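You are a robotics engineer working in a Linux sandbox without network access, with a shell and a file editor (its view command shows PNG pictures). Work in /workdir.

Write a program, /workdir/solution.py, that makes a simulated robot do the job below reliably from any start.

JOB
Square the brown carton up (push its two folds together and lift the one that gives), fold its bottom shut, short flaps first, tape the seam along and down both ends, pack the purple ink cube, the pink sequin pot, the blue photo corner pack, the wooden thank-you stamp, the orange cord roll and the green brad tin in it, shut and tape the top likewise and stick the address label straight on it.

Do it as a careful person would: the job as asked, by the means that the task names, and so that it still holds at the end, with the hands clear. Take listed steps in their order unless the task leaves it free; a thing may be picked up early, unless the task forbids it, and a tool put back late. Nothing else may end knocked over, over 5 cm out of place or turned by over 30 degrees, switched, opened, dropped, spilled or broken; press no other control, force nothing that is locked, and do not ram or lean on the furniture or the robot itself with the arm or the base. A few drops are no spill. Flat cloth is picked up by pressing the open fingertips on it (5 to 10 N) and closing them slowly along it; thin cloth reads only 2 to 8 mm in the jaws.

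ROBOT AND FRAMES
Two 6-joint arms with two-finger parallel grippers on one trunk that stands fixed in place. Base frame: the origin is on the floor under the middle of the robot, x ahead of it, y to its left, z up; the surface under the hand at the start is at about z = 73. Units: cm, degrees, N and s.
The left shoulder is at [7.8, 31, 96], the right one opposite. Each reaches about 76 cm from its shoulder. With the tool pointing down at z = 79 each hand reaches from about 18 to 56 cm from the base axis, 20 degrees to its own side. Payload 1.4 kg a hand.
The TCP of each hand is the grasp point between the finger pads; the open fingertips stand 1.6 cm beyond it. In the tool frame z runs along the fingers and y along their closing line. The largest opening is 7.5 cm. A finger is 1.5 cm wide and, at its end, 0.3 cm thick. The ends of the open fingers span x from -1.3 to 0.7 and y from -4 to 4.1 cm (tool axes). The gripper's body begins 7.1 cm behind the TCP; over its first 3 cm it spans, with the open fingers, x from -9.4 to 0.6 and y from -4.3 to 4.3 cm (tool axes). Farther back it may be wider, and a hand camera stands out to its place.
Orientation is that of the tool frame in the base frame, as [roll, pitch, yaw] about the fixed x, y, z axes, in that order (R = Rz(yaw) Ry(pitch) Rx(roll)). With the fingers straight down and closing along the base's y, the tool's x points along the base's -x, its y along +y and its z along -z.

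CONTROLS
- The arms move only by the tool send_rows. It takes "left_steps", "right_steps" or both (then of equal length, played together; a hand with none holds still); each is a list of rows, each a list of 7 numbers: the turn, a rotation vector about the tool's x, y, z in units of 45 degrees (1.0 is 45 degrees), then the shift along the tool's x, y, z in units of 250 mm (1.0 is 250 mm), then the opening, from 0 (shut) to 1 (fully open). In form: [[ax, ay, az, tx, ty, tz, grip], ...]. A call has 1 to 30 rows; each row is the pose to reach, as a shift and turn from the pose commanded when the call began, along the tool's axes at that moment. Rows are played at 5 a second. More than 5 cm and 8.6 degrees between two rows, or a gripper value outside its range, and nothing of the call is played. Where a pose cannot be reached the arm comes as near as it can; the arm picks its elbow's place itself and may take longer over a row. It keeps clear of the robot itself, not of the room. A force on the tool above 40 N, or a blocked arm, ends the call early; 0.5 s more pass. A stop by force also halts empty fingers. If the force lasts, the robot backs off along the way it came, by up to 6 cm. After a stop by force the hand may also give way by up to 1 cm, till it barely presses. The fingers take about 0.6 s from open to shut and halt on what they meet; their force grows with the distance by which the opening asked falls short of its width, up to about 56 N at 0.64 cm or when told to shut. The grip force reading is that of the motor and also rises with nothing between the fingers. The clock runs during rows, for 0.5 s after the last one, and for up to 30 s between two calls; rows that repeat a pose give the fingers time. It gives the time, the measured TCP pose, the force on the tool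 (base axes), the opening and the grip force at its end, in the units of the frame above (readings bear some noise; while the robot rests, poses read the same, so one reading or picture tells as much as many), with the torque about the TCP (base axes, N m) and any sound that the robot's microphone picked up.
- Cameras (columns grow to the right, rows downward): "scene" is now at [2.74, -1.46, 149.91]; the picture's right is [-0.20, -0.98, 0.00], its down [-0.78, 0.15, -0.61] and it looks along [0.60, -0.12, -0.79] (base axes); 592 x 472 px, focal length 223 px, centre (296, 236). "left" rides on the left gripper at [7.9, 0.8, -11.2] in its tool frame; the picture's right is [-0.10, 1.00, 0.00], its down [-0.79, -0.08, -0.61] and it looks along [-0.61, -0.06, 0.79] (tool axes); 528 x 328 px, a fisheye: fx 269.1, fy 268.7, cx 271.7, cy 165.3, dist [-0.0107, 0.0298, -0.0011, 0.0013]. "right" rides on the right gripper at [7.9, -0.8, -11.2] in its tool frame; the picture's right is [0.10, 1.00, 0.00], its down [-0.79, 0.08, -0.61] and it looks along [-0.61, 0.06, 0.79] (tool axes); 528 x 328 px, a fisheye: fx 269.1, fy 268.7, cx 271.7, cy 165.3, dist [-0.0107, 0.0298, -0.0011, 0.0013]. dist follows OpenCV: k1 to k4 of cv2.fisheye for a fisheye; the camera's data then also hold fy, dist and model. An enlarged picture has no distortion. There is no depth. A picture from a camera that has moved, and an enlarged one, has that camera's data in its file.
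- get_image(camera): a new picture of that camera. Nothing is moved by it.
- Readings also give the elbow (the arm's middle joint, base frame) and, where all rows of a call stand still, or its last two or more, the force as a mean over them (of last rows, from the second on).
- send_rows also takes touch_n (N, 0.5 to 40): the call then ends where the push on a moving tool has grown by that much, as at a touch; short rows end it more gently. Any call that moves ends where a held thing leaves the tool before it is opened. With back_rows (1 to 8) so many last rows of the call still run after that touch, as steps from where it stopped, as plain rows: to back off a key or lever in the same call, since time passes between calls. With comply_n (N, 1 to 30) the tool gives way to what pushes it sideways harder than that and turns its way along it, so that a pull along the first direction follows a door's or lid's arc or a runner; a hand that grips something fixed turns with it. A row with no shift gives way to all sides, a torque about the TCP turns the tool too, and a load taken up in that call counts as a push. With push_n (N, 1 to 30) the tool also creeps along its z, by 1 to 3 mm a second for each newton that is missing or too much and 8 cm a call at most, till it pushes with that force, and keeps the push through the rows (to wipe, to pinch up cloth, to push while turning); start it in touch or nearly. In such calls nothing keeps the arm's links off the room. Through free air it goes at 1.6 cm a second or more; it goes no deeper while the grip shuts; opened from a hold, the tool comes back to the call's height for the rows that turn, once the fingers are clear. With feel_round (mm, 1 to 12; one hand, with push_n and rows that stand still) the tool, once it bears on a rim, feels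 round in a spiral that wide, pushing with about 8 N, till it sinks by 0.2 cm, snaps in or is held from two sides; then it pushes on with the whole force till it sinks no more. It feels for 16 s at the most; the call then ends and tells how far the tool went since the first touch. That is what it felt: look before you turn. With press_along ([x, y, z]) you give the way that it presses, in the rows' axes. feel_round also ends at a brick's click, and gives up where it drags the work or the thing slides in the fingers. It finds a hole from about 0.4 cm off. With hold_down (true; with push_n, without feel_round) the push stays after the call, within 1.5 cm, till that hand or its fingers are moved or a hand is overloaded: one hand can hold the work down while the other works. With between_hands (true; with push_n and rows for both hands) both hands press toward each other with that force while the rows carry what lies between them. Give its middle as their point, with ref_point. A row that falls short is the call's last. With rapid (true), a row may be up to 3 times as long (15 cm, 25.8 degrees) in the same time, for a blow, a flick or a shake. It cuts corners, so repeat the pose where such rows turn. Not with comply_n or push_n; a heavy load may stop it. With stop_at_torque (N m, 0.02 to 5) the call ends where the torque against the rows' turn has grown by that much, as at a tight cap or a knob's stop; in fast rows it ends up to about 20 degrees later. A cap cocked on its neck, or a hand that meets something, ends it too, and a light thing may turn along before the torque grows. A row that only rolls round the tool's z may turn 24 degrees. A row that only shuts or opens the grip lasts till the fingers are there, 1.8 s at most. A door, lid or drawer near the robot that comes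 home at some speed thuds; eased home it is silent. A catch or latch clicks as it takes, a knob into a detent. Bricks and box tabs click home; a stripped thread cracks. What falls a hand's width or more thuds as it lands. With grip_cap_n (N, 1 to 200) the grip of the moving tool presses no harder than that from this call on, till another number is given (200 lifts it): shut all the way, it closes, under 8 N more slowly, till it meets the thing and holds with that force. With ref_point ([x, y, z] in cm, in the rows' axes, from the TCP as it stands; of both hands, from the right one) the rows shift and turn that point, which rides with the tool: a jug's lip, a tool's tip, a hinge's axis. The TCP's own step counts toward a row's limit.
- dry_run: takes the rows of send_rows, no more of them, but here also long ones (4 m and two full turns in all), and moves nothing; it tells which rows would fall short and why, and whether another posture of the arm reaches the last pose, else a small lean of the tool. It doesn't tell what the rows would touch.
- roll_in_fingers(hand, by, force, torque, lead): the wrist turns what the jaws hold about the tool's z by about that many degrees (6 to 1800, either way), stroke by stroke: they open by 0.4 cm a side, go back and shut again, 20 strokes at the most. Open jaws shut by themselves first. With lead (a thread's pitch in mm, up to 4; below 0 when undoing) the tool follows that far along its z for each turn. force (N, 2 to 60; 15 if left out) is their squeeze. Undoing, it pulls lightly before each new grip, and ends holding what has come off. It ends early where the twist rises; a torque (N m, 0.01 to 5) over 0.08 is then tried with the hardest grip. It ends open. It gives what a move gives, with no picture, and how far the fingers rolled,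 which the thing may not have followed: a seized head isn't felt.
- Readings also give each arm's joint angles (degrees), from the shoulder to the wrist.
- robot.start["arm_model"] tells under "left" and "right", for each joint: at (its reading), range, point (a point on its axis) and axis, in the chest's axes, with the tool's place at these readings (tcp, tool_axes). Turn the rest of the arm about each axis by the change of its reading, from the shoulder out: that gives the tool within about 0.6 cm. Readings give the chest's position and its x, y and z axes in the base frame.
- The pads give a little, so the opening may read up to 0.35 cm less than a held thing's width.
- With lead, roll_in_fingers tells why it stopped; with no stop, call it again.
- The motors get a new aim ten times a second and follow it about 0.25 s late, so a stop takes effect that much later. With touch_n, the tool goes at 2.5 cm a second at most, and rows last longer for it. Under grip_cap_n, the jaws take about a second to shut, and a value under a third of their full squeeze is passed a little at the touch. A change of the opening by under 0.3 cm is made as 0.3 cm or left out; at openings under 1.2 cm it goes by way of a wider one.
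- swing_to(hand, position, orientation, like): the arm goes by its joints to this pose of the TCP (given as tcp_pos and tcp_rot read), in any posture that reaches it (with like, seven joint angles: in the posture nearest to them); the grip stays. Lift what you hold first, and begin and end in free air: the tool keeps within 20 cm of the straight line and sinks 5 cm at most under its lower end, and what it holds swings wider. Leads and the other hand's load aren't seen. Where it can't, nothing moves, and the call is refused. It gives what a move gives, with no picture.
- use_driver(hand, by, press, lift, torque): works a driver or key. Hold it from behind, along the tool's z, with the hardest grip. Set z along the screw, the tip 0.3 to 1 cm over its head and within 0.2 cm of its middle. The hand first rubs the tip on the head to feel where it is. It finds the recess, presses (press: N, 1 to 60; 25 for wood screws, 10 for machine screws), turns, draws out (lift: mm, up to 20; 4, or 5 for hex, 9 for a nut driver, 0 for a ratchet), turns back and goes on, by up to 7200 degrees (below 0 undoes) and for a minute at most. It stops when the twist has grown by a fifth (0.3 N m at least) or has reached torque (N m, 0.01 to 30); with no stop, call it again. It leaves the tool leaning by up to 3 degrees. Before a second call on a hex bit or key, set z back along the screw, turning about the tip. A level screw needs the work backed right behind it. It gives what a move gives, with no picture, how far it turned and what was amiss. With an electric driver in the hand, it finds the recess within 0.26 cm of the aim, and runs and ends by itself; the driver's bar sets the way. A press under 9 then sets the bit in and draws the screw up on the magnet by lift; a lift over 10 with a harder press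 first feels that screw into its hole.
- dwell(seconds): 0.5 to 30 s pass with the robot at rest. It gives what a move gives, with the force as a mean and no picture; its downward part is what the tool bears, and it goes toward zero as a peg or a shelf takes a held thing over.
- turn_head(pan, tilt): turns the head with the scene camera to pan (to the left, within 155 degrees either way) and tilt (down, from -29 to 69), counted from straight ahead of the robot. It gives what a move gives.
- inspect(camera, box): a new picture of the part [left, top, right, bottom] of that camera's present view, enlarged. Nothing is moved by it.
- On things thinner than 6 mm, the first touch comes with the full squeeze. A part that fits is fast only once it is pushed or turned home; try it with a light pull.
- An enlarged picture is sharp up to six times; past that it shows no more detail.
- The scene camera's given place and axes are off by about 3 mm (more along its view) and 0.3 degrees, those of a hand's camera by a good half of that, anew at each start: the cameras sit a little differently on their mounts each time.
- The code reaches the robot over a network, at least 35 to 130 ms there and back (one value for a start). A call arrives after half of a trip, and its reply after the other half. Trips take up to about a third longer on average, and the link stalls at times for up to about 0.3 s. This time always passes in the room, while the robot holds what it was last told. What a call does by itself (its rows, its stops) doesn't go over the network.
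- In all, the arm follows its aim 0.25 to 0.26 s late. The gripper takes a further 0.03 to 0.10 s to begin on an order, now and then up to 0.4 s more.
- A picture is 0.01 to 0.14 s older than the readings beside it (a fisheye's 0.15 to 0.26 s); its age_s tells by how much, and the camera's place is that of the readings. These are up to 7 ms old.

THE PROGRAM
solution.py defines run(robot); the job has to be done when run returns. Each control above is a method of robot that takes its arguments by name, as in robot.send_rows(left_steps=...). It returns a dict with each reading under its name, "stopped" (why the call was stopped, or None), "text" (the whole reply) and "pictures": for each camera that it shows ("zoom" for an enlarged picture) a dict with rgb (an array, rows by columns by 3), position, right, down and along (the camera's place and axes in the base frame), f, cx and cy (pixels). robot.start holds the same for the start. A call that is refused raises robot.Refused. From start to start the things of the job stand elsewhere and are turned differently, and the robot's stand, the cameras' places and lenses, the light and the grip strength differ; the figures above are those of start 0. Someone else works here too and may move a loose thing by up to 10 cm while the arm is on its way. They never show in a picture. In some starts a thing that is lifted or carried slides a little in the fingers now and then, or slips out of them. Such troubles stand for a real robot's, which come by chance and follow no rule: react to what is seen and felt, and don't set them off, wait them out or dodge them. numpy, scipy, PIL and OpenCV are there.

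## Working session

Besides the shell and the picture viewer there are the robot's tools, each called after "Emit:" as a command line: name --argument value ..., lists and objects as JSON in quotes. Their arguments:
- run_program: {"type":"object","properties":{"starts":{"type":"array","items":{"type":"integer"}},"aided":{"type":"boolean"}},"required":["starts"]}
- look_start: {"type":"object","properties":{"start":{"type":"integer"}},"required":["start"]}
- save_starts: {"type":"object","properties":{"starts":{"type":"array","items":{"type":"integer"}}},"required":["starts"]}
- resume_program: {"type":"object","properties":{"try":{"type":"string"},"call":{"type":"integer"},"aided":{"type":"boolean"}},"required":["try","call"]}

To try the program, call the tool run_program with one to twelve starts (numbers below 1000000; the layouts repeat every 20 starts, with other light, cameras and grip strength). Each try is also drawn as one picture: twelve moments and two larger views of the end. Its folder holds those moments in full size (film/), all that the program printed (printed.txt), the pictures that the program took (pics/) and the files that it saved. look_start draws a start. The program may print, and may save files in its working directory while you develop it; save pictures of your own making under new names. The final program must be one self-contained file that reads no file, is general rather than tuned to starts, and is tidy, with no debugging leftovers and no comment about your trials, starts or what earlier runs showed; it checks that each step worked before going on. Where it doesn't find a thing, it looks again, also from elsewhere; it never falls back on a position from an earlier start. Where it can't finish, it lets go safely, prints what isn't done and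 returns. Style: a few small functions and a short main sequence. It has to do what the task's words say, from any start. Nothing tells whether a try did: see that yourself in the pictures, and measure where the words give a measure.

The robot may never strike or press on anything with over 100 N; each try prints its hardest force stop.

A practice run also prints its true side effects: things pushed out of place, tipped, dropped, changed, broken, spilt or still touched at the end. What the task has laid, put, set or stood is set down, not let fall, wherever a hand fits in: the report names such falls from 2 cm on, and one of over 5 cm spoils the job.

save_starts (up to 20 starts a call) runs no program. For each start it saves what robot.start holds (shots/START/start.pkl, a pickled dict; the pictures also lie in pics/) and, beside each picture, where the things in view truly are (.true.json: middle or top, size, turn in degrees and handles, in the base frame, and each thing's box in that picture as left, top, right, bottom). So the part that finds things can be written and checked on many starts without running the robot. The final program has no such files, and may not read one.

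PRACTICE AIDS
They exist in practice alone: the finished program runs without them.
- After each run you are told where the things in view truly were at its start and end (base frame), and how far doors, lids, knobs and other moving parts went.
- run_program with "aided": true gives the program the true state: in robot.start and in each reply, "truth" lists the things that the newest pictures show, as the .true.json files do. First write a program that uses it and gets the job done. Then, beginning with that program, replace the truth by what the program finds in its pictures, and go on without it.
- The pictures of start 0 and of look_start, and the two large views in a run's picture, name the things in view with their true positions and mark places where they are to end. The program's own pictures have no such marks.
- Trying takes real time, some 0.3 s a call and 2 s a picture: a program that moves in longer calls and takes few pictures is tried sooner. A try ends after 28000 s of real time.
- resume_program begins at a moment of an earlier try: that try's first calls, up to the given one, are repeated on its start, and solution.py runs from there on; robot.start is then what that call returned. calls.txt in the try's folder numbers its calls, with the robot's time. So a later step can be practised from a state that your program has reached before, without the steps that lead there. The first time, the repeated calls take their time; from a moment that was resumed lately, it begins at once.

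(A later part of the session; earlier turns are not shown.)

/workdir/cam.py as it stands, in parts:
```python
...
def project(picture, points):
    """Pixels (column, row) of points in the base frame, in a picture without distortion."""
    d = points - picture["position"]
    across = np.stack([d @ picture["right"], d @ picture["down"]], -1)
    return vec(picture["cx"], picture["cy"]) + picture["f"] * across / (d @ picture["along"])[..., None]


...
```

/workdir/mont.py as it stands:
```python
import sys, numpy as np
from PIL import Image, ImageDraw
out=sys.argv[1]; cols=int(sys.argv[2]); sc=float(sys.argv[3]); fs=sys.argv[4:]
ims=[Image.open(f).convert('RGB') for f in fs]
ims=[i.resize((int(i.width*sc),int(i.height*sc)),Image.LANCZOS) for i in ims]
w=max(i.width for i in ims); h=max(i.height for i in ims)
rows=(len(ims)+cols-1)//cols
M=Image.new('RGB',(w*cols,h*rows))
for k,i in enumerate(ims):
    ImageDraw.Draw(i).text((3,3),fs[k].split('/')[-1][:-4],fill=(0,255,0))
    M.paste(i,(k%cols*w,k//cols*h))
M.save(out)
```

Emit:
run_program --starts '[0,1,2,3,4,5,6,7,8,9]' --aided true

```text
start 0: the program ran to its end; ended at 8 s after 8 calls; force stops 0; side effects: none; picture: runs/028_start0/film.png
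truly, at the start (base frame, cm): brown carton middle [55.8, -20.5, 73.2], turned -85.0 degrees; purple ink cube middle [56.6, 5.8, 74.6], turned 105.0 degrees; brown carton inside top [51.3, -20.8, 80.8], turned -85.0 degrees; pink sequin pot middle [54.1, 13.0, 74.8], turned 110.0 degrees; blue photo corner pack middle [51.7, 20.2, 74.7], turned 106.0 degrees; wooden thank-you stamp middle [49.4, 3.4, 74.7], turned 111.0 degrees; orange cord roll middle [46.9, 10.5, 74.9], turned 107.0 degrees; green brad tin middle [44.5, 17.7, 74.5], turned 112.0 degrees; address label middle [68.8, 4.6, 80.5], turned -105.0 degrees; brown carton left bottom flap middle [47.0, -17.7, 73.8], turned to 0.0 degrees (shut 90.0, open 0.0); brown carton front bottom flap middle [46.9, -21.2, 73.2], turned to 0.0 degrees (shut 90.0, open 0.0); window handle middle [49.4, 47.9, 110.7], turned to 0.0 degrees (shut 0.0, open 90.0); brown carton left wall middle [55.5, -17.0, 73.8], turned to 2.0 degrees (shut 90.0, open 0.0); brown carton back bottom flap middle [48.2, -36.1, 74.1], turned to 0.0 degrees (shut 90.0, open 0.0); brown carton left top flap middle [64.0, -16.2, 73.8], turned to 0.0 degrees (shut 90.0, open 0.0); brown carton back wall middle [57.1, -35.4, 74.1], turned to 178.0 degrees (shut 90.0, open 0.0)
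truly, at the end (base frame, cm): brown carton middle [55.8, -20.5, 73.2], turned -85.0 degrees; purple ink cube middle [56.6, 5.8, 74.6], turned 105.0 degrees; brown carton inside top [51.3, -20.8, 80.8], turned -85.0 degrees; pink sequin pot middle [54.1, 13.0, 74.8], turned 110.0 degrees; blue photo corner pack middle [51.7, 20.2, 74.7], turned 106.0 degrees; wooden thank-you stamp middle [49.4, 3.4, 74.7], turned 111.0 degrees; orange cord roll middle [46.9, 10.5, 74.9], turned 107.0 degrees; green brad tin middle [44.5, 17.7, 74.5], turned 112.0 degrees; address label middle [68.8, 4.6, 80.5], turned -105.0 degrees; window handle middle [49.4, 47.9, 110.7], turned to 0.0 degrees (shut 0.0, open 90.0)
truly, parts that move: brown carton left bottom flap turns from 90 (shut) to 0 (open) degrees: 0 at the start, 0 to 0 on the way, 0 at the end; brown carton front bottom flap turns from 90 (shut) to 0 (open) degrees: 0 at the start, 0 to 0 on the way, 0 at the end; window handle turns from 0 (shut) to 90 (open) degrees: 0 at the start, 0 to 0 on the way, 0 at the end; brown carton left wall turns from 90 (shut) to 0 (open) degrees: 2 at the start, 2 to 2 on the way, 2 at the end; brown carton back bottom flap turns from 90 (shut) to 0 (open) degrees: 0 at the start, 0 to 0 on the way, 0 at the end; brown carton left top flap turns from 90 (shut) to 0 (open) degrees: 0 at the start, 0 to 0 on the way, 0 at the end; brown carton back wall turns from 90 (shut) to 0 (open) degrees: 178 at the start, 178 to 178 on the way, 178 at the end

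start 1: the program ran to its end; ended at 7 s after 8 calls; force stops 0; side effects: none; picture: runs/028_start1/film.png
truly, at the start (base frame, cm): brown carton middle [41.7, -12.7, 73.2], turned -106.0 degrees; purple ink cube middle [35.2, 30.9, 74.6], turned -102.0 degrees; brown carton inside top [37.4, -11.5, 80.8], turned -106.0 degrees; pink sequin pot middle [34.1, 23.4, 74.8], turned -97.0 degrees; blue photo corner pack middle [33.0, 15.9, 74.7], turned -101.0 degrees; wooden thank-you stamp middle [42.7, 29.8, 74.7], turned -96.0 degrees; orange cord roll middle [41.6, 22.3, 74.9], turned -100.0 degrees; green brad tin middle [40.5, 14.8, 74.5], turned -95.0 degrees; address label middle [55.6, 11.2, 80.5], turned -80.0 degrees; brown carton left bottom flap middle [34.5, -7.0, 73.8], turned to 0.0 degrees (shut 90.0, open 0.0); brown carton front bottom flap middle [33.2, -10.2, 73.2], turned to 0.0 degrees (shut 90.0, open 0.0); brown carton left wall middle [42.7, -9.3, 73.8], turned to 2.0 degrees (shut 90.0, open 0.0); brown carton back bottom flap middle [29.0, -24.6, 74.1], turned to 0.0 degrees (shut 90.0, open 0.0); supplies tray middle [37.9, 22.8, 73.5], turned -98.0 degrees; brown carton back wall middle [37.5, -27.1, 74.1], turned to 178.0 degrees (shut 90.0, open 0.0); brown carton left top flap middle [50.8, -11.7, 73.8], turned to 0.0 degrees (shut 90.0, open 0.0)
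truly, at the end (base frame, cm): brown carton middle [41.7, -12.7, 73.2], turned -106.0 degrees; purple ink cube middle [35.2, 30.9, 74.6], turned -102.0 degrees; brown carton inside top [37.4, -11.5, 80.8], turned -106.0 degrees; pink sequin pot middle [34.1, 23.4, 74.8], turned -97.0 degrees; blue photo corner pack middle [33.0, 15.9, 74.7], turned -101.0 degrees; wooden thank-you stamp middle [42.7, 29.8, 74.7], turned -96.0 degrees; orange cord roll middle [41.6, 22.3, 74.9], turned -100.0 degrees; green brad tin middle [40.5, 14.8, 74.5], turned -95.0 degrees; address label middle [55.6, 11.2, 80.5], turned -80.0 degrees; supplies tray middle [37.9, 22.8, 73.5], turned -98.0 degrees; brown carton right bottom flap middle [28.4, -28.1, 73.4], turned to -0.0 degrees (shut 90.0, open 0.0); brown carton back bottom flap middle [29.0, -24.6, 74.1], turned to 0.0 degrees (shut 90.0, open 0.0); brown carton right wall middle [36.6, -30.5, 73.4], turned to 2.0 degrees (shut 90.0, open 0.0); brown carton back wall middle [37.5, -27.1, 74.1], turned to 178.0 degrees (shut 90.0, open 0.0); teal tape gun middle [46.5, -50.6, 75.9], turned 3.0 degrees
truly, parts that move: brown carton left bottom flap turns from 90 (shut) to 0 (open) degrees: 0 at the start, 0 to 0 on the way, 0 at the end; brown carton front bottom flap turns from 90 (shut) to 0 (open) degrees: 0 at the start, 0 to 0 on the way, 0 at the end; brown carton left wall turns from 90 (shut) to 0 (open) degrees: 2 at the start, 2 to 2 on the way, 2 at the end; brown carton back bottom flap turns from 90 (shut) to 0 (open) degrees: 0 at the start, 0 to 0 on the way, 0 at the end; brown carton back wall turns from 90 (shut) to 0 (open) degrees: 178 at the start, 178 to 178 on the way, 178 at the end; brown carton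 left top flap turns from 90 (shut) to 0 (open) degrees: 0 at the start, 0 to 0 on the way, 0 at the end; window handle turns from 0 (shut) to 90 (open) degrees: 0 at the start, 0 to 0 on the way, 0 at the end; brown carton right bottom flap turns from 90 (shut) to 0 (open) degrees: -0 at the start, -0 to -0 on the way, -0 at the end

start 2: the program ran to its end; ended at 7 s after 8 calls; force stops 0; side effects: none; picture: runs/028_start2/film.png
truly, at the start (base frame, cm): purple ink cube middle [50.5, 7.2, 74.6], turned 68.0 degrees; brown carton inside top [49.8, -14.4, 80.8], turned -98.0 degrees; pink sequin pot middle [52.9, 14.4, 74.8], turned 73.0 degrees; blue photo corner pack middle [55.3, 21.6, 74.7], turned 69.0 degrees; wooden thank-you stamp middle [43.3, 9.6, 74.7], turned 74.0 degrees; orange cord roll middle [45.7, 16.8, 74.9], turned 70.0 degrees; green brad tin middle [48.1, 24.0, 74.5], turned 75.0 degrees; address label middle [69.0, 6.4, 80.5], turned -96.0 degrees; supplies tray middle [49.3, 15.6, 73.5], turned 72.0 degrees; brown carton left bottom flap middle [46.3, -10.3, 73.8], turned to 0.0 degrees (shut 90.0, open 0.0); brown carton front bottom flap middle [45.5, -13.7, 73.2], turned to 0.0 degrees (shut 90.0, open 0.0); window handle middle [49.4, 47.9, 110.7], turned to 0.0 degrees (shut 0.0, open 90.0); brown carton back bottom flap middle [43.3, -28.6, 74.1], turned to 0.0 degrees (shut 90.0, open 0.0); brown carton left wall middle [54.8, -11.5, 73.8], turned to 2.0 degrees (shut 90.0, open 0.0); label feeder middle [71.6, 6.1, 76.7], turned -96.0 degrees; brown carton back wall middle [52.1, -29.8, 74.1], turned to 178.0 degrees (shut 90.0, open 0.0)
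truly, at the end (base frame, cm): purple ink cube middle [50.5, 7.2, 74.6], turned 68.0 degrees; brown carton inside top [49.8, -14.4, 80.8], turned -98.0 degrees; pink sequin pot middle [52.9, 14.4, 74.8], turned 73.0 degrees; blue photo corner pack middle [55.3, 21.6, 74.7], turned 69.0 degrees; wooden thank-you stamp middle [43.3, 9.6, 74.7], turned 74.0 degrees; orange cord roll middle [45.7, 16.8, 74.9], turned 70.0 degrees; green brad tin middle [48.1, 24.0, 74.5], turned 75.0 degrees; address label middle [69.0, 6.4, 80.5], turned -96.0 degrees; window handle middle [49.4, 47.9, 110.7], turned to 0.0 degrees (shut 0.0, open 90.0); brown carton right bottom flap middle [43.2, -32.1, 73.4], turned to -0.0 degrees (shut 90.0, open 0.0); brown carton back bottom flap middle [43.3, -28.6, 74.1], turned to 0.0 degrees (shut 90.0, open 0.0)
truly, parts that move: brown carton left bottom flap turns from 90 (shut) to 0 (open) degrees: 0 at the start, 0 to 0 on the way, 0 at the end; brown carton front bottom flap turns from 90 (shut) to 0 (open) degrees: 0 at the start, 0 to 0 on the way, 0 at the end; window handle turns from 0 (shut) to 90 (open) degrees: 0 at the start, 0 to 0 on the way, 0 at the end; brown carton back bottom flap turns from 90 (shut) to 0 (open) degrees: 0 at the start, 0 to 0 on the way, 0 at the end; brown carton left wall turns from 90 (shut) to 0 (open) degrees: 2 at the start, 2 to 2 on the way, 2 at the end; brown carton back wall turns from 90 (shut) to 0 (open) degrees: 178 at the start, 178 to 178 on the way, 178 at the end; brown carton right bottom flap turns from 90 (shut) to 0 (open) degrees: -0 at the start, -0 to -0 on the way, -0 at the end

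start 3: the program ran to its end; ended at 7 s after 8 calls; force stops 0; side effects: none; picture: runs/028_start3/film.png
truly, at the start (base frame, cm): brown carton middle [40.4, -26.4, 73.2], turned -75.0 degrees; purple ink cube middle [43.9, 1.3, 74.6], turned 89.0 degrees; brown carton inside top [36.1, -27.6, 80.8], turned -75.0 degrees; pink sequin pot middle [43.5, 8.9, 74.8], turned 94.0 degrees; blue photo corner pack middle [43.0, 16.5, 74.7], turned 90.0 degrees; wooden thank-you stamp middle [36.3, 0.9, 74.7], turned 95.0 degrees; orange cord roll middle [35.9, 8.5, 74.9], turned 91.0 degrees; green brad tin middle [35.4, 16.0, 74.5], turned 96.0 degrees; address label middle [56.6, 9.0, 80.5], turned -103.0 degrees; supplies tray middle [39.7, 8.7, 73.5], turned 93.0 degrees; brown carton left bottom flap middle [31.3, -25.2, 73.8], turned to 0.0 degrees (shut 90.0, open 0.0); brown carton left wall middle [39.5, -23.0, 73.8], turned to 2.0 degrees (shut 90.0, open 0.0); brown carton front bottom flap middle [31.8, -28.7, 73.2], turned to 0.0 degrees (shut 90.0, open 0.0); brown carton left top flap middle [47.7, -20.8, 73.8], turned to 0.0 degrees (shut 90.0, open 0.0); brown carton front top flap middle [49.0, -24.1, 73.2], turned to 0.0 degrees (shut 90.0, open 0.0); brown carton back bottom flap middle [35.7, -43.2, 74.1], turned to 0.0 degrees (shut 90.0, open 0.0)
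truly, at the end (base frame, cm): brown carton middle [40.4, -26.4, 73.2], turned -75.0 degrees; purple ink cube middle [43.9, 1.3, 74.6], turned 89.0 degrees; brown carton inside top [36.1, -27.6, 80.8], turned -75.0 degrees; pink sequin pot middle [43.5, 8.9, 74.8], turned 94.0 degrees; blue photo corner pack middle [43.0, 16.5, 74.7], turned 90.0 degrees; wooden thank-you stamp middle [36.3, 0.9, 74.7], turned 95.0 degrees; orange cord roll middle [35.9, 8.5, 74.9], turned 91.0 degrees; green brad tin middle [35.4, 16.0, 74.5], turned 96.0 degrees; address label middle [56.6, 9.0, 80.5], turned -103.0 degrees; window handle middle [39.4, 47.9, 110.7], turned to 0.0 degrees (shut 0.0, open 90.0); brown carton back bottom flap middle [35.7, -43.2, 74.1], turned to 0.0 degrees (shut 90.0, open 0.0); brown carton front bottom flap middle [31.8, -28.7, 73.2], turned to 0.0 degrees (shut 90.0, open 0.0); brown carton left bottom flap middle [31.3, -25.2, 73.8], turned to 0.0 degrees (shut 90.0, open 0.0); brown carton back wall middle [44.3, -40.9, 74.1], turned to 178.0 degrees (shut 90.0, open 0.0); supplies tray middle [39.7, 8.7, 73.5], turned 93.0 degrees
truly, parts that move: brown carton left bottom flap turns from 90 (shut) to 0 (open) degrees: 0 at the start, 0 to 0 on the way, 0 at the end; brown carton left wall turns from 90 (shut) to 0 (open) degrees: 2 at the start, 2 to 2 on the way, 2 at the end; brown carton front bottom flap turns from 90 (shut) to 0 (open) degrees: 0 at the start, 0 to 0 on the way, 0 at the end; brown carton left top flap turns from 90 (shut) to 0 (open) degrees: 0 at the start, 0 to 0 on the way, 0 at the end; brown carton front top flap turns from 90 (shut) to 0 (open) degrees: 0 at the start, 0 to 0 on the way, 0 at the end; brown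 carton back bottom flap turns from 90 (shut) to 0 (open) degrees: 0 at the start, 0 to 0 on the way, 0 at the end; brown carton back wall turns from 90 (shut) to 0 (open) degrees: 178 at the start, 178 to 178 on the way, 178 at the end; window handle turns from 0 (shut) to 90 (open) degrees: 0 at the start, 0 to 0 on the way, 0 at the end

start 4: the program ran to its end; ended at 7 s after 8 calls; force stops 0; side effects: none; picture: runs/028_start4/film.png
truly, at the start (base frame, cm): purple ink cube middle [38.9, 21.3, 74.6], turned -97.0 degrees; brown carton inside top [44.4, -13.0, 80.8], turned -90.0 degrees; pink sequin pot middle [38.5, 13.7, 74.8], turned -92.0 degrees; blue photo corner pack middle [38.1, 6.1, 74.7], turned -96.0 degrees; wooden thank-you stamp middle [46.4, 20.9, 74.7], turned -91.0 degrees; orange cord roll middle [46.1, 13.3, 74.9], turned -95.0 degrees; green brad tin middle [45.7, 5.8, 74.5], turned -90.0 degrees; address label middle [61.4, 14.3, 80.5], turned -110.0 degrees; brown carton front bottom flap middle [39.9, -13.0, 73.2], turned to 0.0 degrees (shut 90.0, open 0.0); brown carton left bottom flap middle [40.3, -9.5, 73.8], turned to 0.0 degrees (shut 90.0, open 0.0); supplies tray middle [42.3, 13.5, 73.5], turned -93.0 degrees; brown carton back bottom flap middle [40.0, -28.0, 74.1], turned to 0.0 degrees (shut 90.0, open 0.0); brown carton left wall middle [48.8, -9.5, 73.8], turned to 2.0 degrees (shut 90.0, open 0.0); brown carton back wall middle [48.9, -28.0, 74.1], turned to 178.0 degrees (shut 90.0, open 0.0); brown carton left top flap middle [57.3, -9.5, 73.8], turned to 0.0 degrees (shut 90.0, open 0.0); brown carton front top flap middle [57.7, -13.0, 73.2], turned to 0.0 degrees (shut 90.0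, open 0.0)
truly, at the end (base frame, cm): brown carton middle [48.8, -13.0, 73.2], turned -90.0 degrees; purple ink cube middle [38.9, 21.3, 74.6], turned -97.0 degrees; brown carton inside top [44.4, -13.0, 80.8], turned -90.0 degrees; pink sequin pot middle [38.5, 13.7, 74.8], turned -92.0 degrees; blue photo corner pack middle [38.1, 6.1, 74.7], turned -96.0 degrees; wooden thank-you stamp middle [46.4, 20.9, 74.7], turned -91.0 degrees; orange cord roll middle [46.1, 13.3, 74.9], turned -95.0 degrees; green brad tin middle [45.7, 5.8, 74.5], turned -90.0 degrees; address label middle [61.4, 14.3, 80.5], turned -110.0 degrees; window handle middle [44.4, 52.9, 110.7], turned to 0.0 degrees (shut 0.0, open 90.0); brown carton right bottom flap middle [40.4, -31.5, 73.4], turned to -0.0 degrees (shut 90.0, open 0.0); brown carton back bottom flap middle [40.0, -28.0, 74.1], turned to 0.0 degrees (shut 90.0, open 0.0); supplies tray middle [42.3, 13.5, 73.5], turned -93.0 degrees
truly, parts that move: brown carton front bottom flap turns from 90 (shut) to 0 (open) degrees: 0 at the start, 0 to 0 on the way, 0 at the end; brown carton left bottom flap turns from 90 (shut) to 0 (open) degrees: 0 at the start, 0 to 0 on the way, 0 at the end; brown carton back bottom flap turns from 90 (shut) to 0 (open) degrees: 0 at the start, 0 to 0 on the way, 0 at the end; brown carton left wall turns from 90 (shut) to 0 (open) degrees: 2 at the start, 2 to 2 on the way, 2 at the end; brown carton back wall turns from 90 (shut) to 0 (open) degrees: 178 at the start, 178 to 178 on the way, 178 at the end; brown carton left top flap turns from 90 (shut) to 0 (open) degrees: 0 at the start, 0 to 0 on the way, 0 at the end; brown carton front top flap turns from 90 (shut) to 0 (open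) degrees: 0 at the start, 0 to 0 on the way, 0 at the end; window handle turns from 0 (shut) to 90 (open) degrees: 0 at the start, 0 to 0 on the way, 0 at the end

start 5: the program ran to its end; ended at 8 s after 8 calls; force stops 0; side effects: none; picture: runs/028_start5/film.png
truly, at the start (base frame, cm): brown carton middle [50.6, -16.7, 73.2], turned -88.0 degrees; purple ink cube middle [35.7, 21.6, 74.6], turned -92.0 degrees; brown carton inside top [46.2, -16.8, 80.8], turned -88.0 degrees; pink sequin pot middle [36.0, 14.0, 74.8], turned -87.0 degrees; blue photo corner pack middle [36.3, 6.4, 74.7], turned -91.0 degrees; wooden thank-you stamp middle [43.3, 21.9, 74.7], turned -86.0 degrees; orange cord roll middle [43.6, 14.3, 74.9], turned -90.0 degrees; green brad tin middle [43.9, 6.7, 74.5], turned -85.0 degrees; address label middle [55.5, 11.8, 80.5], turned -79.0 degrees; window handle middle [39.4, 52.9, 110.7], turned to 0.0 degrees (shut 0.0, open 90.0); brown carton left bottom flap middle [42.0, -13.5, 73.8], turned to 0.0 degrees (shut 90.0, open 0.0); brown carton front bottom flap middle [41.7, -17.0, 73.2], turned to 0.0 degrees (shut 90.0, open 0.0); brown carton back bottom flap middle [42.2, -32.0, 74.1], turned to 0.0 degrees (shut 90.0, open 0.0); brown carton left wall middle [50.5, -13.2, 73.8], turned to 2.0 degrees (shut 90.0, open 0.0); brown carton back wall middle [51.1, -31.7, 74.1], turned to 178.0 degrees (shut 90.0, open 0.0); brown carton left top flap middle [59.0, -12.9, 73.8], turned to 0.0 degrees (shut 90.0, open 0.0)
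truly, at the end (base frame, cm): brown carton middle [50.6, -16.7, 73.2], turned -88.0 degrees; purple ink cube middle [35.7, 21.6, 74.6], turned -92.0 degrees; brown carton inside top [46.2, -16.8, 80.8], turned -88.0 degrees; pink sequin pot middle [36.0, 14.0, 74.8], turned -87.0 degrees; blue photo corner pack middle [36.3, 6.4, 74.7], turned -91.0 degrees; wooden thank-you stamp middle [43.3, 21.9, 74.7], turned -86.0 degrees; orange cord roll middle [43.6, 14.3, 74.9], turned -90.0 degrees; green brad tin middle [43.9, 6.7, 74.5], turned -85.0 degrees; address label middle [55.5, 11.8, 80.5], turned -79.0 degrees; window handle middle [39.4, 52.9, 110.7], turned to 0.0 degrees (shut 0.0, open 90.0); supplies tray middle [39.8, 14.1, 73.5], turned -88.0 degrees; brown carton right bottom flap middle [42.7, -35.5, 73.4], turned to -0.0 degrees (shut 90.0, open 0.0); brown carton back bottom flap middle [42.2, -32.0, 74.1], turned to 0.0 degrees (shut 90.0, open 0.0); teal tape gun middle [47.4, -53.7, 75.9], turned 14.0 degrees
truly, parts that move: window handle turns from 0 (shut) to 90 (open) degrees: 0 at the start, 0 to 0 on the way, 0 at the end; brown carton left bottom flap turns from 90 (shut) to 0 (open) degrees: 0 at the start, 0 to 0 on the way, 0 at the end; brown carton front bottom flap turns from 90 (shut) to 0 (open) degrees: 0 at the start, 0 to 0 on the way, 0 at the end; brown carton back bottom flap turns from 90 (shut) to 0 (open) degrees: 0 at the start, 0 to 0 on the way, 0 at the end; brown carton left wall turns from 90 (shut) to 0 (open) degrees: 2 at the start, 2 to 2 on the way, 2 at the end; brown carton back wall turns from 90 (shut) to 0 (open) degrees: 178 at the start, 178 to 178 on the way, 178 at the end; brown carton left top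 flap turns from 90 (shut) to 0 (open) degrees: 0 at the start, 0 to 0 on the way, 0 at the end; brown carton right bottom flap turns from 90 (shut) to 0 (open) degrees: -0 at the start, -0 to -0 on the way, -0 at the end

start 6: the program ran to its end; ended at 8 s after 8 calls; force stops 0; side effects: none; picture: runs/028_start6/film.png
truly, at the start (base frame, cm): brown carton middle [35.4, -14.5, 73.2], turned -78.0 degrees; purple ink cube middle [29.2, 24.3, 74.6], turned -94.0 degrees; brown carton inside top [31.0, -15.4, 80.8], turned -78.0 degrees; pink sequin pot middle [29.1, 16.7, 74.8], turned -89.0 degrees; blue photo corner pack middle [29.1, 9.1, 74.7], turned -93.0 degrees; wooden thank-you stamp middle [36.8, 24.2, 74.7], turned -88.0 degrees; orange cord roll middle [36.7, 16.6, 74.9], turned -92.0 degrees; green brad tin middle [36.7, 9.0, 74.5], turned -87.0 degrees; address label middle [49.2, 12.6, 80.5], turned -90.0 degrees; brown carton left wall middle [34.7, -11.0, 73.8], turned to 2.0 degrees (shut 90.0, open 0.0); brown carton left top flap middle [43.0, -9.3, 73.8], turned to 0.0 degrees (shut 90.0, open 0.0); brown carton front top flap middle [44.1, -12.6, 73.2], turned to 0.0 degrees (shut 90.0, open 0.0); brown carton left bottom flap middle [26.4, -12.8, 73.8], turned to 0.0 degrees (shut 90.0, open 0.0); brown carton front bottom flap middle [26.7, -16.3, 73.2], turned to 0.0 degrees (shut 90.0, open 0.0); brown carton back wall middle [38.5, -29.1, 74.1], turned to 178.0 degrees (shut 90.0, open 0.0); supplies tray middle [32.9, 16.7, 73.5], turned -90.0 degrees
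truly, at the end (base frame, cm): brown carton middle [35.4, -14.5, 73.2], turned -78.0 degrees; purple ink cube middle [29.2, 24.3, 74.6], turned -94.0 degrees; brown carton inside top [31.0, -15.4, 80.8], turned -78.0 degrees; pink sequin pot middle [29.1, 16.7, 74.8], turned -89.0 degrees; blue photo corner pack middle [29.1, 9.1, 74.7], turned -93.0 degrees; wooden thank-you stamp middle [36.8, 24.2, 74.7], turned -88.0 degrees; orange cord roll middle [36.7, 16.6, 74.9], turned -92.0 degrees; green brad tin middle [36.7, 9.0, 74.5], turned -87.0 degrees; address label middle [49.2, 12.6, 80.5], turned -90.0 degrees; teal tape gun middle [37.5, -51.3, 75.9], turned 1.0 degrees; brown carton back bottom flap middle [29.8, -31.0, 74.1], turned to 0.0 degrees (shut 90.0, open 0.0); supplies tray middle [32.9, 16.7, 73.5], turned -90.0 degrees; brown carton back wall middle [38.5, -29.1, 74.1], turned to 178.0 degrees (shut 90.0, open 0.0); brown carton front bottom flap middle [26.7, -16.3, 73.2], turned to 0.0 degrees (shut 90.0, open 0.0)
truly, parts that move: brown carton left wall turns from 90 (shut) to 0 (open) degrees: 2 at the start, 2 to 2 on the way, 2 at the end; brown carton left top flap turns from 90 (shut) to 0 (open) degrees: 0 at the start, 0 to 0 on the way, 0 at the end; brown carton front top flap turns from 90 (shut) to 0 (open) degrees: 0 at the start, 0 to 0 on the way, 0 at the end; brown carton left bottom flap turns from 90 (shut) to 0 (open) degrees: 0 at the start, 0 to 0 on the way, 0 at the end; brown carton front bottom flap turns from 90 (shut) to 0 (open) degrees: 0 at the start, 0 to 0 on the way, 0 at the end; brown carton back wall turns from 90 (shut) to 0 (open) degrees: 178 at the start, 178 to 178 on the way, 178 at the end; window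 handle turns from 0 (shut) to 90 (open) degrees: 0 at the start, 0 to 0 on the way, 0 at the end; brown carton back bottom flap turns from 90 (shut) to 0 (open) degrees: 0 at the start, 0 to 0 on the way, 0 at the end

start 7: the program ran to its end; ended at 7 s after 8 calls; force stops 0; side effects: none; picture: runs/028_start7/film.png
truly, at the start (base frame, cm): brown carton middle [49.3, -18.8, 73.2], turned -110.0 degrees; purple ink cube middle [41.9, 9.0, 74.6], turned 87.0 degrees; brown carton inside top [45.1, -17.3, 80.8], turned -110.0 degrees; pink sequin pot middle [41.8, 16.6, 74.8], turned 92.0 degrees; blue photo corner pack middle [41.7, 24.2, 74.7], turned 88.0 degrees; wooden thank-you stamp middle [34.3, 9.0, 74.7], turned 93.0 degrees; orange cord roll middle [34.2, 16.6, 74.9], turned 89.0 degrees; green brad tin middle [34.1, 24.2, 74.5], turned 94.0 degrees; address label middle [57.9, 13.2, 80.5], turned -80.0 degrees; supplies tray middle [38.0, 16.6, 73.5], turned 91.0 degrees; brown carton front bottom flap middle [41.0, -15.8, 73.2], turned to 0.0 degrees (shut 90.0, open 0.0); brown carton left bottom flap middle [42.5, -12.6, 73.8], turned to 0.0 degrees (shut 90.0, open 0.0); label feeder middle [60.5, 13.7, 76.7], turned -80.0 degrees; brown carton back bottom flap middle [35.9, -29.9, 74.1], turned to 0.0 degrees (shut 90.0, open 0.0); brown carton left wall middle [50.5, -15.5, 73.8], turned to 2.0 degrees (shut 90.0, open 0.0); brown carton back wall middle [44.2, -32.9, 74.1], turned to 178.0 degrees (shut 90.0, open 0.0)
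truly, at the end (base frame, cm): brown carton middle [49.3, -18.8, 73.2], turned -110.0 degrees; purple ink cube middle [41.9, 9.0, 74.6], turned 87.0 degrees; brown carton inside top [45.1, -17.3, 80.8], turned -110.0 degrees; pink sequin pot middle [41.8, 16.6, 74.8], turned 92.0 degrees; blue photo corner pack middle [41.7, 24.2, 74.7], turned 88.0 degrees; wooden thank-you stamp middle [34.3, 9.0, 74.7], turned 93.0 degrees; orange cord roll middle [34.2, 16.6, 74.9], turned 89.0 degrees; green brad tin middle [34.1, 24.2, 74.5], turned 94.0 degrees; address label middle [57.9, 13.2, 80.5], turned -80.0 degrees; window handle middle [39.4, 52.9, 110.7], turned to 0.0 degrees (shut 0.0, open 90.0); brown carton right bottom flap middle [35.0, -33.3, 73.4], turned to -0.0 degrees (shut 90.0, open 0.0); supplies tray middle [38.0, 16.6, 73.5], turned 91.0 degrees; brown carton back bottom flap middle [35.9, -29.9, 74.1], turned to 0.0 degrees (shut 90.0, open 0.0); brown carton back wall middle [44.2, -32.9, 74.1], turned to 178.0 degrees (shut 90.0, open 0.0)
truly, parts that move: brown carton front bottom flap turns from 90 (shut) to 0 (open) degrees: 0 at the start, 0 to 0 on the way, 0 at the end; brown carton left bottom flap turns from 90 (shut) to 0 (open) degrees: 0 at the start, 0 to 0 on the way, 0 at the end; brown carton back bottom flap turns from 90 (shut) to 0 (open) degrees: 0 at the start, 0 to 0 on the way, 0 at the end; brown carton left wall turns from 90 (shut) to 0 (open) degrees: 2 at the start, 2 to 2 on the way, 2 at the end; brown carton back wall turns from 90 (shut) to 0 (open) degrees: 178 at the start, 178 to 178 on the way, 178 at the end; window handle turns from 0 (shut) to 90 (open) degrees: 0 at the start, 0 to 0 on the way, 0 at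 the end; brown carton right bottom flap turns from 90 (shut) to 0 (open) degrees: -0 at the start, -0 to -0 on the way, -0 at the end

start 8: the program ran to its end; ended at 7 s after 8 calls; force stops 0; side effects: none; picture: runs/028_start8/film.png
truly, at the start (base frame, cm): purple ink cube middle [40.2, 24.1, 74.6], turned -94.0 degrees; brown carton inside top [46.0, -11.5, 80.8], turned -90.0 degrees; pink sequin pot middle [40.2, 16.5, 74.8], turned -89.0 degrees; blue photo corner pack middle [40.2, 8.9, 74.7], turned -93.0 degrees; wooden thank-you stamp middle [47.8, 24.1, 74.7], turned -88.0 degrees; orange cord roll middle [47.8, 16.5, 74.9], turned -92.0 degrees; green brad tin middle [47.8, 8.9, 74.5], turned -87.0 degrees; address label middle [61.4, 14.0, 80.5], turned -90.0 degrees; brown carton left bottom flap middle [42.0, -8.0, 73.8], turned to 0.0 degrees (shut 90.0, open 0.0); brown carton front bottom flap middle [41.6, -11.5, 73.2], turned to 0.0 degrees (shut 90.0, open 0.0); brown carton left wall middle [50.5, -8.0, 73.8], turned to 2.0 degrees (shut 90.0, open 0.0); brown carton back bottom flap middle [41.6, -26.5, 74.1], turned to 0.0 degrees (shut 90.0, open 0.0); supplies tray middle [44.0, 16.5, 73.5], turned -90.0 degrees; brown carton back wall middle [50.5, -26.5, 74.1], turned to 178.0 degrees (shut 90.0, open 0.0); brown carton left top flap middle [59.0, -8.0, 73.8], turned to 0.0 degrees (shut 90.0, open 0.0); brown carton front top flap middle [59.4, -11.5, 73.2], turned to 0.0 degrees (shut 90.0, open 0.0)
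truly, at the end (base frame, cm): purple ink cube middle [40.2, 24.1, 74.6], turned -94.0 degrees; brown carton inside top [46.0, -11.5, 80.8], turned -90.0 degrees; pink sequin pot middle [40.2, 16.5, 74.8], turned -89.0 degrees; blue photo corner pack middle [40.2, 8.9, 74.7], turned -93.0 degrees; wooden thank-you stamp middle [47.8, 24.1, 74.7], turned -88.0 degrees; orange cord roll middle [47.8, 16.5, 74.9], turned -92.0 degrees; green brad tin middle [47.8, 8.9, 74.5], turned -87.0 degrees; address label middle [61.4, 14.0, 80.5], turned -90.0 degrees; window handle middle [44.3, 57.9, 110.7], turned to 0.0 degrees (shut 0.0, open 90.0); supplies tray middle [44.0, 16.5, 73.5], turned -90.0 degrees; brown carton right bottom flap middle [42.0, -30.0, 73.4], turned to -0.0 degrees (shut 90.0, open 0.0); brown carton back bottom flap middle [41.6, -26.5, 74.1], turned to 0.0 degrees (shut 90.0, open 0.0)
truly, parts that move: brown carton left bottom flap turns from 90 (shut) to 0 (open) degrees: 0 at the start, 0 to 0 on the way, 0 at the end; brown carton front bottom flap turns from 90 (shut) to 0 (open) degrees: 0 at the start, 0 to 0 on the way, 0 at the end; brown carton left wall turns from 90 (shut) to 0 (open) degrees: 2 at the start, 2 to 2 on the way, 2 at the end; brown carton back bottom flap turns from 90 (shut) to 0 (open) degrees: 0 at the start, 0 to 0 on the way, 0 at the end; brown carton back wall turns from 90 (shut) to 0 (open) degrees: 178 at the start, 178 to 178 on the way, 178 at the end; brown carton left top flap turns from 90 (shut) to 0 (open) degrees: 0 at the start, 0 to 0 on the way, 0 at the end; brown carton front top flap turns from 90 (shut) to 0 (open) degrees: 0 at the start, 0 to 0 on the way, 0 at the end; window handle turns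 from 0 (shut) to 90 (open) degrees: 0 at the start, 0 to 0 on the way, 0 at the end

start 9: the program ran to its end; ended at 7 s after 8 calls; force stops 0; side effects: none; picture: runs/028_start9/film.png
truly, at the start (base frame, cm): purple ink cube middle [40.5, 21.8, 74.6], turned -109.0 degrees; brown carton inside top [51.0, -12.4, 80.8], turned -112.0 degrees; pink sequin pot middle [38.5, 14.4, 74.8], turned -104.0 degrees; blue photo corner pack middle [36.5, 7.1, 74.7], turned -108.0 degrees; wooden thank-you stamp middle [47.8, 19.8, 74.7], turned -103.0 degrees; orange cord roll middle [45.8, 12.4, 74.9], turned -107.0 degrees; green brad tin middle [43.9, 5.1, 74.5], turned -102.0 degrees; address label middle [59.2, 7.5, 80.5], turned -95.0 degrees; brown carton back bottom flap middle [41.3, -24.6, 74.1], turned to 0.0 degrees (shut 90.0, open 0.0); brown carton right bottom flap middle [40.3, -28.0, 73.4], turned to -0.0 degrees (shut 90.0, open 0.0); brown carton front bottom flap middle [46.9, -10.7, 73.2], turned to 0.0 degrees (shut 90.0, open 0.0); brown carton back wall middle [49.5, -27.9, 74.1], turned to 178.0 degrees (shut 90.0, open 0.0); brown carton left bottom flap middle [48.6, -7.6, 73.8], turned to 0.0 degrees (shut 90.0, open 0.0); supplies tray middle [42.2, 13.4, 73.5], turned -105.0 degrees; brown carton left wall middle [56.5, -10.8, 73.8], turned to 2.0 degrees (shut 90.0, open 0.0); brown carton back top flap middle [57.8, -31.3, 74.1], turned to 0.0 degrees (shut 90.0, open 0.0)
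truly, at the end (base frame, cm): brown carton middle [55.2, -14.0, 73.2], turned -112.0 degrees; purple ink cube middle [40.5, 21.8, 74.6], turned -109.0 degrees; brown carton inside top [51.0, -12.4, 80.8], turned -112.0 degrees; pink sequin pot middle [38.5, 14.4, 74.8], turned -104.0 degrees; blue photo corner pack middle [36.5, 7.1, 74.7], turned -108.0 degrees; wooden thank-you stamp middle [47.8, 19.8, 74.7], turned -103.0 degrees; orange cord roll middle [45.8, 12.4, 74.9], turned -107.0 degrees; green brad tin middle [43.9, 5.1, 74.5], turned -102.0 degrees; address label middle [59.2, 7.5, 80.5], turned -95.0 degrees; window handle middle [44.4, 52.9, 110.7], turned to 0.0 degrees (shut 0.0, open 90.0); supplies tray middle [42.2, 13.4, 73.5], turned -105.0 degrees; brown carton right bottom flap middle [40.3, -28.0, 73.4], turned to -0.0 degrees (shut 90.0, open 0.0)
truly, parts that move: brown carton back bottom flap turns from 90 (shut) to 0 (open) degrees: 0 at the start, 0 to 0 on the way, 0 at the end; brown carton right bottom flap turns from 90 (shut) to 0 (open) degrees: -0 at the start, -0 to -0 on the way, -0 at the end; brown carton front bottom flap turns from 90 (shut) to 0 (open) degrees: 0 at the start, 0 to 0 on the way, 0 at the end; brown carton back wall turns from 90 (shut) to 0 (open) degrees: 178 at the start, 178 to 178 on the way, 178 at the end; brown carton left bottom flap turns from 90 (shut) to 0 (open) degrees: 0 at the start, 0 to 0 on the way, 0 at the end; brown carton left wall turns from 90 (shut) to 0 (open) degrees: 2 at the start, 2 to 2 on the way, 2 at the end; brown carton back top flap turns from 90 (shut) to 0 (open) degrees: 0 at the start, 0 to 0 on the way, 0 at the end; window handle turns from 0 (shut) to 90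 (open) degrees: 0 at the start, 0 to 0 on the way, 0 at the end
```

```bash
cd /workdir; ls runs/028_start0/pics | tr '\n' ' '; python3 mont.py pics/m.png 3 0.8 runs/028_start{0,6,9}/pics/004_zoom.png runs/028_start9/pics/00{5,6,8}_zoom.png
```

```text
000_left.json 000_left.png 000_right.json 000_right.png 000_scene.json 000_scene.png 004_scene.json 004_scene.png 005_zoom.json 005_zoom.png 006_zoom.json 006_zoom.png 007_zoom.json 007_zoom.png 008_zoom.json 008_zoom.png 009_zoom.json 009_zoom.png Traceback (most recent call last):
  File "/workdir/mont.py", line 4, in <module>
    ims=[Image.open(f).convert('RGB') for f in fs]
         ~~~~~~~~~~^^^
    fp = builtins.open(filename, "rb")
FileNotFoundError: [Errno 2] No such file or directory: 'runs/028_start0/pics/004_zoom.png'
```

View /workdir/pics/m.png

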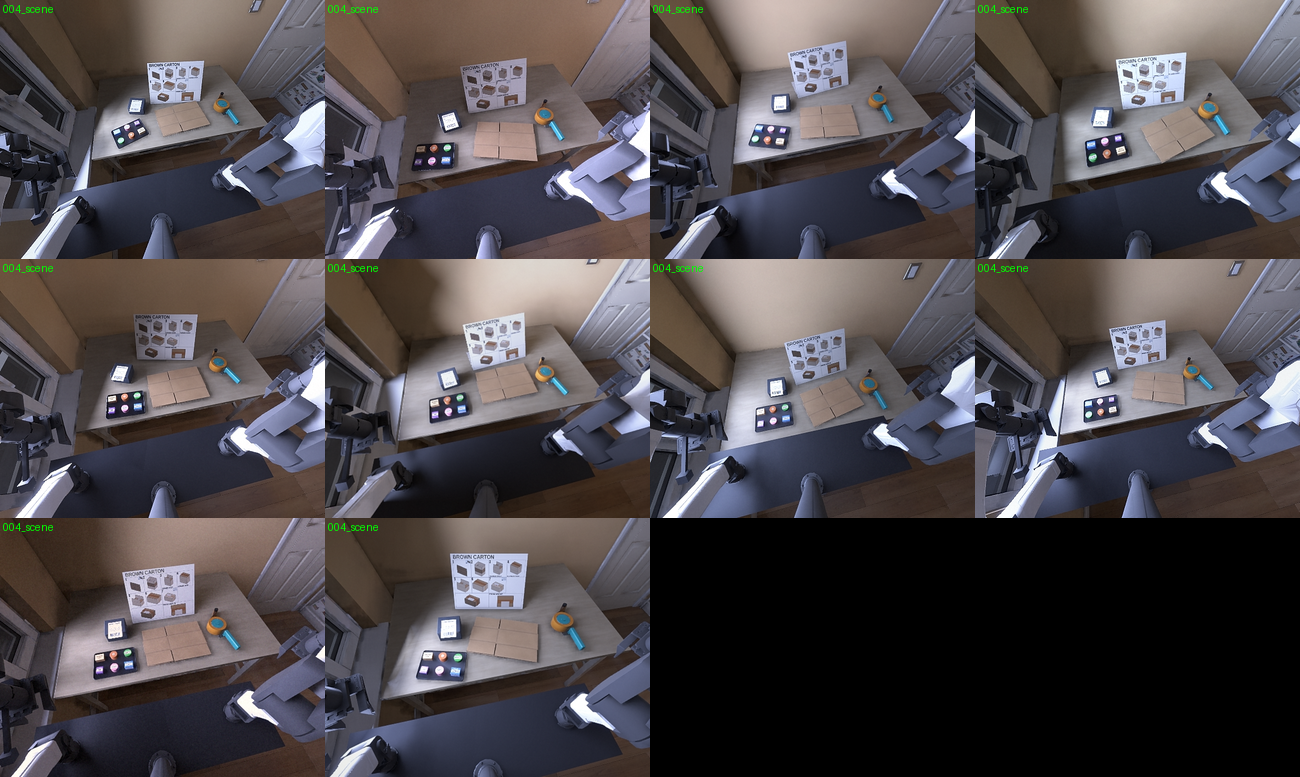

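```bash
cd /workdir; python3 mont.py pics/m.png 3 0.8 runs/028_start{0,6,9}/pics/005_zoom.png runs/028_start9/pics/00{6,7,9}_zoom.png
```

```text
(no output)
```

View /workdir/pics/m.png

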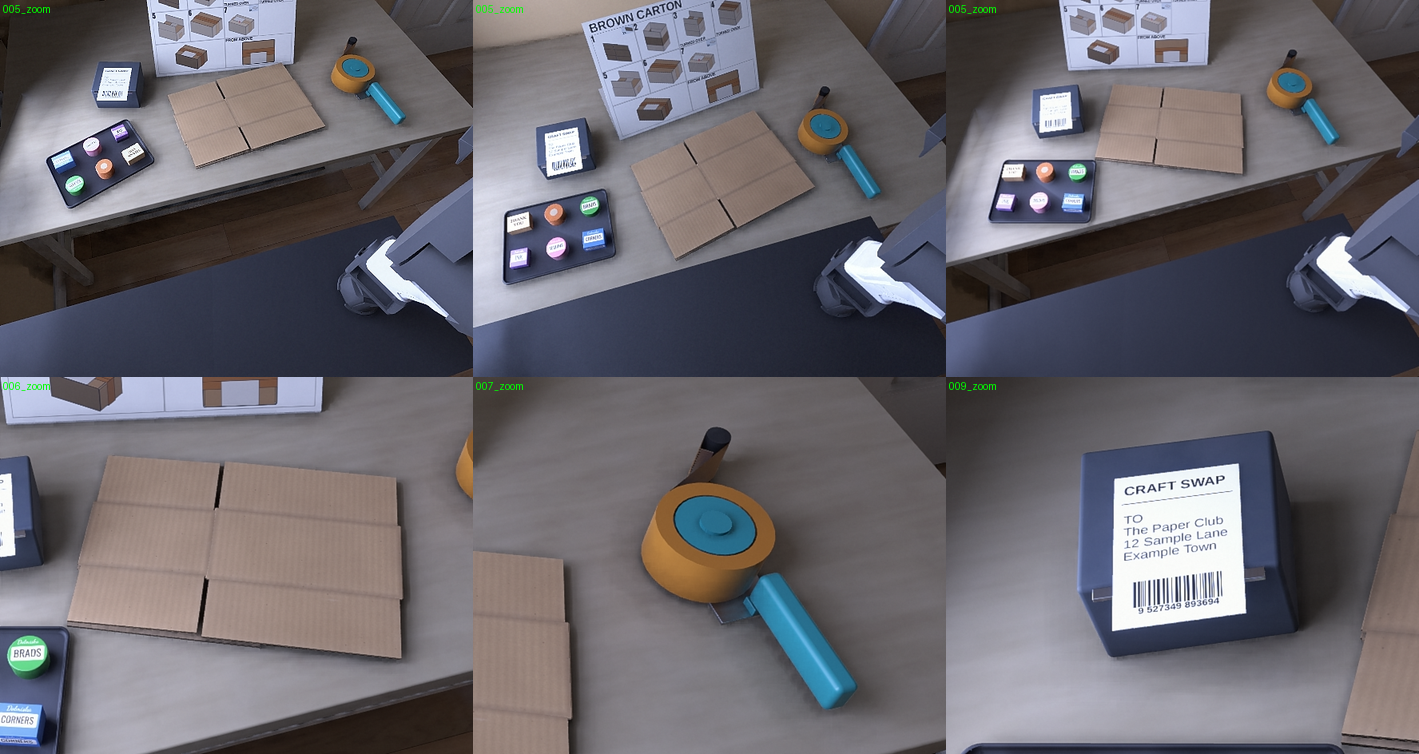

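```bash
cd /workdir; cat > v1.py <<'E'
from aid import *
from cam import *
import glob
def top(picture,z,x=(10,85),y=(-85,45),res=4):
    gx,gy=np.meshgrid(np.arange(x[0],x[1],1/res),np.arange(y[0],y[1],1/res),indexing='ij')
    uv=project(picture,np.stack([gx,gy,np.full_like(gx,z)],-1)).astype(np.float32)
    return cv2.remap(picture['rgb'],uv[...,0],uv[...,1],cv2.INTER_LINEAR)
for f in sorted(glob.glob('runs/028*/survey.pkl')):
    d=pickle.load(open(f,'rb')); T=d['truth']; p=d['pics']['table']
    L=np.log(cv2.GaussianBlur(p['rgb'].astype(np.float32),(0,0),1.5)+4)
    def at(P):
        u,v=project(p,np.array(P,float)).round().astype(int); l=L[v,u]; return np.array([l[1],l[0]-l[1],l[2]-l[1]])
    c=np.array(T['brown carton inside']['top'])+(4,-7,-7); lab=np.array(T['address label']['centre'])
    t=top(p,73,(40,60),(-70,30)).reshape(-1,3).astype(float)+4; l=np.log(t); m=np.median(np.stack([l[:,1],l[:,0]-l[:,1],l[:,2]-l[:,1]],-1),0)
    print(f[5:16],'med',m,'carton',at(c)-m,'tabR',at((c[0]+5,-72,73))-m,'tabL',at((lab[0],lab[1]+17,73))-m,'label',at(lab+(1,-3,0))-m,'feeder',at(lab+(7,0,0))-m,'floor',at((22,-30,73))-m)
ims=[top(pickle.load(open(f,'rb'))['pics']['table'],73,res=3)[::-1,::-1] for f in sorted(glob.glob('runs/028*/survey.pkl'))]
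cv2.imwrite('pics/m.png',np.vstack([np.hstack(ims[i:i+3]) for i in (0,3,6)])[...,::-1])
E
python3 v1.py
```

```text
028_start0/ med [4.93 0.02 0.03] carton [ 0.04  0.11 -0.11] tabR [-0.68  0.07 -0.08] tabL [ 0.2  -0.01  0.02] label [ 0.57 -0.05 -0.  ] feeder [-0.5  -0.14  0.26] floor [-0.97  0.22 -0.19]
028_start1/ med [4.77 0.11 0.01] carton [ 0.27  0.06 -0.06] tabR [-0.07  0.01  0.  ] tabL [-0.47  0.01  0.  ] label [ 0.77 -0.11 -0.01] feeder [-0.64 -0.16  0.31] floor [-0.98  0.24 -0.25]
028_start2/ med [4.87 0.04 0.04] carton [ 0.1   0.09 -0.1 ] tabR [-0.45  0.02 -0.04] tabL [ 0.47 -0.03  0.02] label [ 0.66 -0.05 -0.03] feeder [-0.33 -0.16  0.29] floor [-0.89  0.2  -0.16]
028_start3/ med [4.98 0.   0.04] carton [ 0.    0.11 -0.12] tabR [-0.18  0.03 -0.03] tabL [ 0.22 -0.02  0.01] label [ 0.58 -0.01 -0.04] feeder [-0.29 -0.17  0.3 ] floor [-1.42  0.27 -0.26]
028_start4/ med [ 4.85  0.1  -0.01] carton [ 0.13  0.06 -0.07] tabR [-0.28 -0.01 -0.  ] tabL [-0.8   0.01 -0.02] label [ 0.68 -0.1   0.02] feeder [-0.72 -0.18  0.33] floor [-1.05  0.26 -0.27]
028_start5/ med [ 4.96  0.11 -0.05] carton [ 0.04  0.04 -0.03] tabR [-0.13 -0.03  0.03] tabL [ 0.28 -0.09  0.1 ] label [ 0.55 -0.12  0.06] feeder [ 0.09 -0.17  0.22] floor [-1.41  0.21 -0.23]
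028_start6/ med [4.74 0.02 0.03] carton [ 0.07  0.11 -0.1 ] tabR [-0.21  0.02 -0.02] tabL [ 0.58 -0.03  0.03] label [ 0.76 -0.04 -0.02] feeder [-0.2  -0.15  0.27] floor [ 0.07 -0.01  0.02]
028_start7/ med [4.98 0.03 0.04] carton [ 0.04  0.08 -0.08] tabR [-0.26  0.    0.  ] tabL [ 0.4  -0.03  0.02] label [ 0.51 -0.05 -0.02] feeder [-0.41 -0.18  0.3 ] floor [-1.29  0.23 -0.22]
028_start8/ med [4.87 0.13 0.  ] carton [ 0.08  0.06 -0.07] tabR [-0.17 -0.02  0.02] tabL [ 0.39 -0.06  0.05] label [ 0.63 -0.1  -0.02] feeder [-0.4  -0.19  0.3 ] floor [-1.18  0.23 -0.24]
028_start9/ med [4.88 0.05 0.03] carton [ 0.08  0.08 -0.08] tabR [-0.28 -0.   -0.01] tabL [ 0.33 -0.04  0.04] label [ 0.65 -0.06 -0.02] feeder [ 0.18 -0.1   0.11] floor [-1.09  0.23 -0.22]
```

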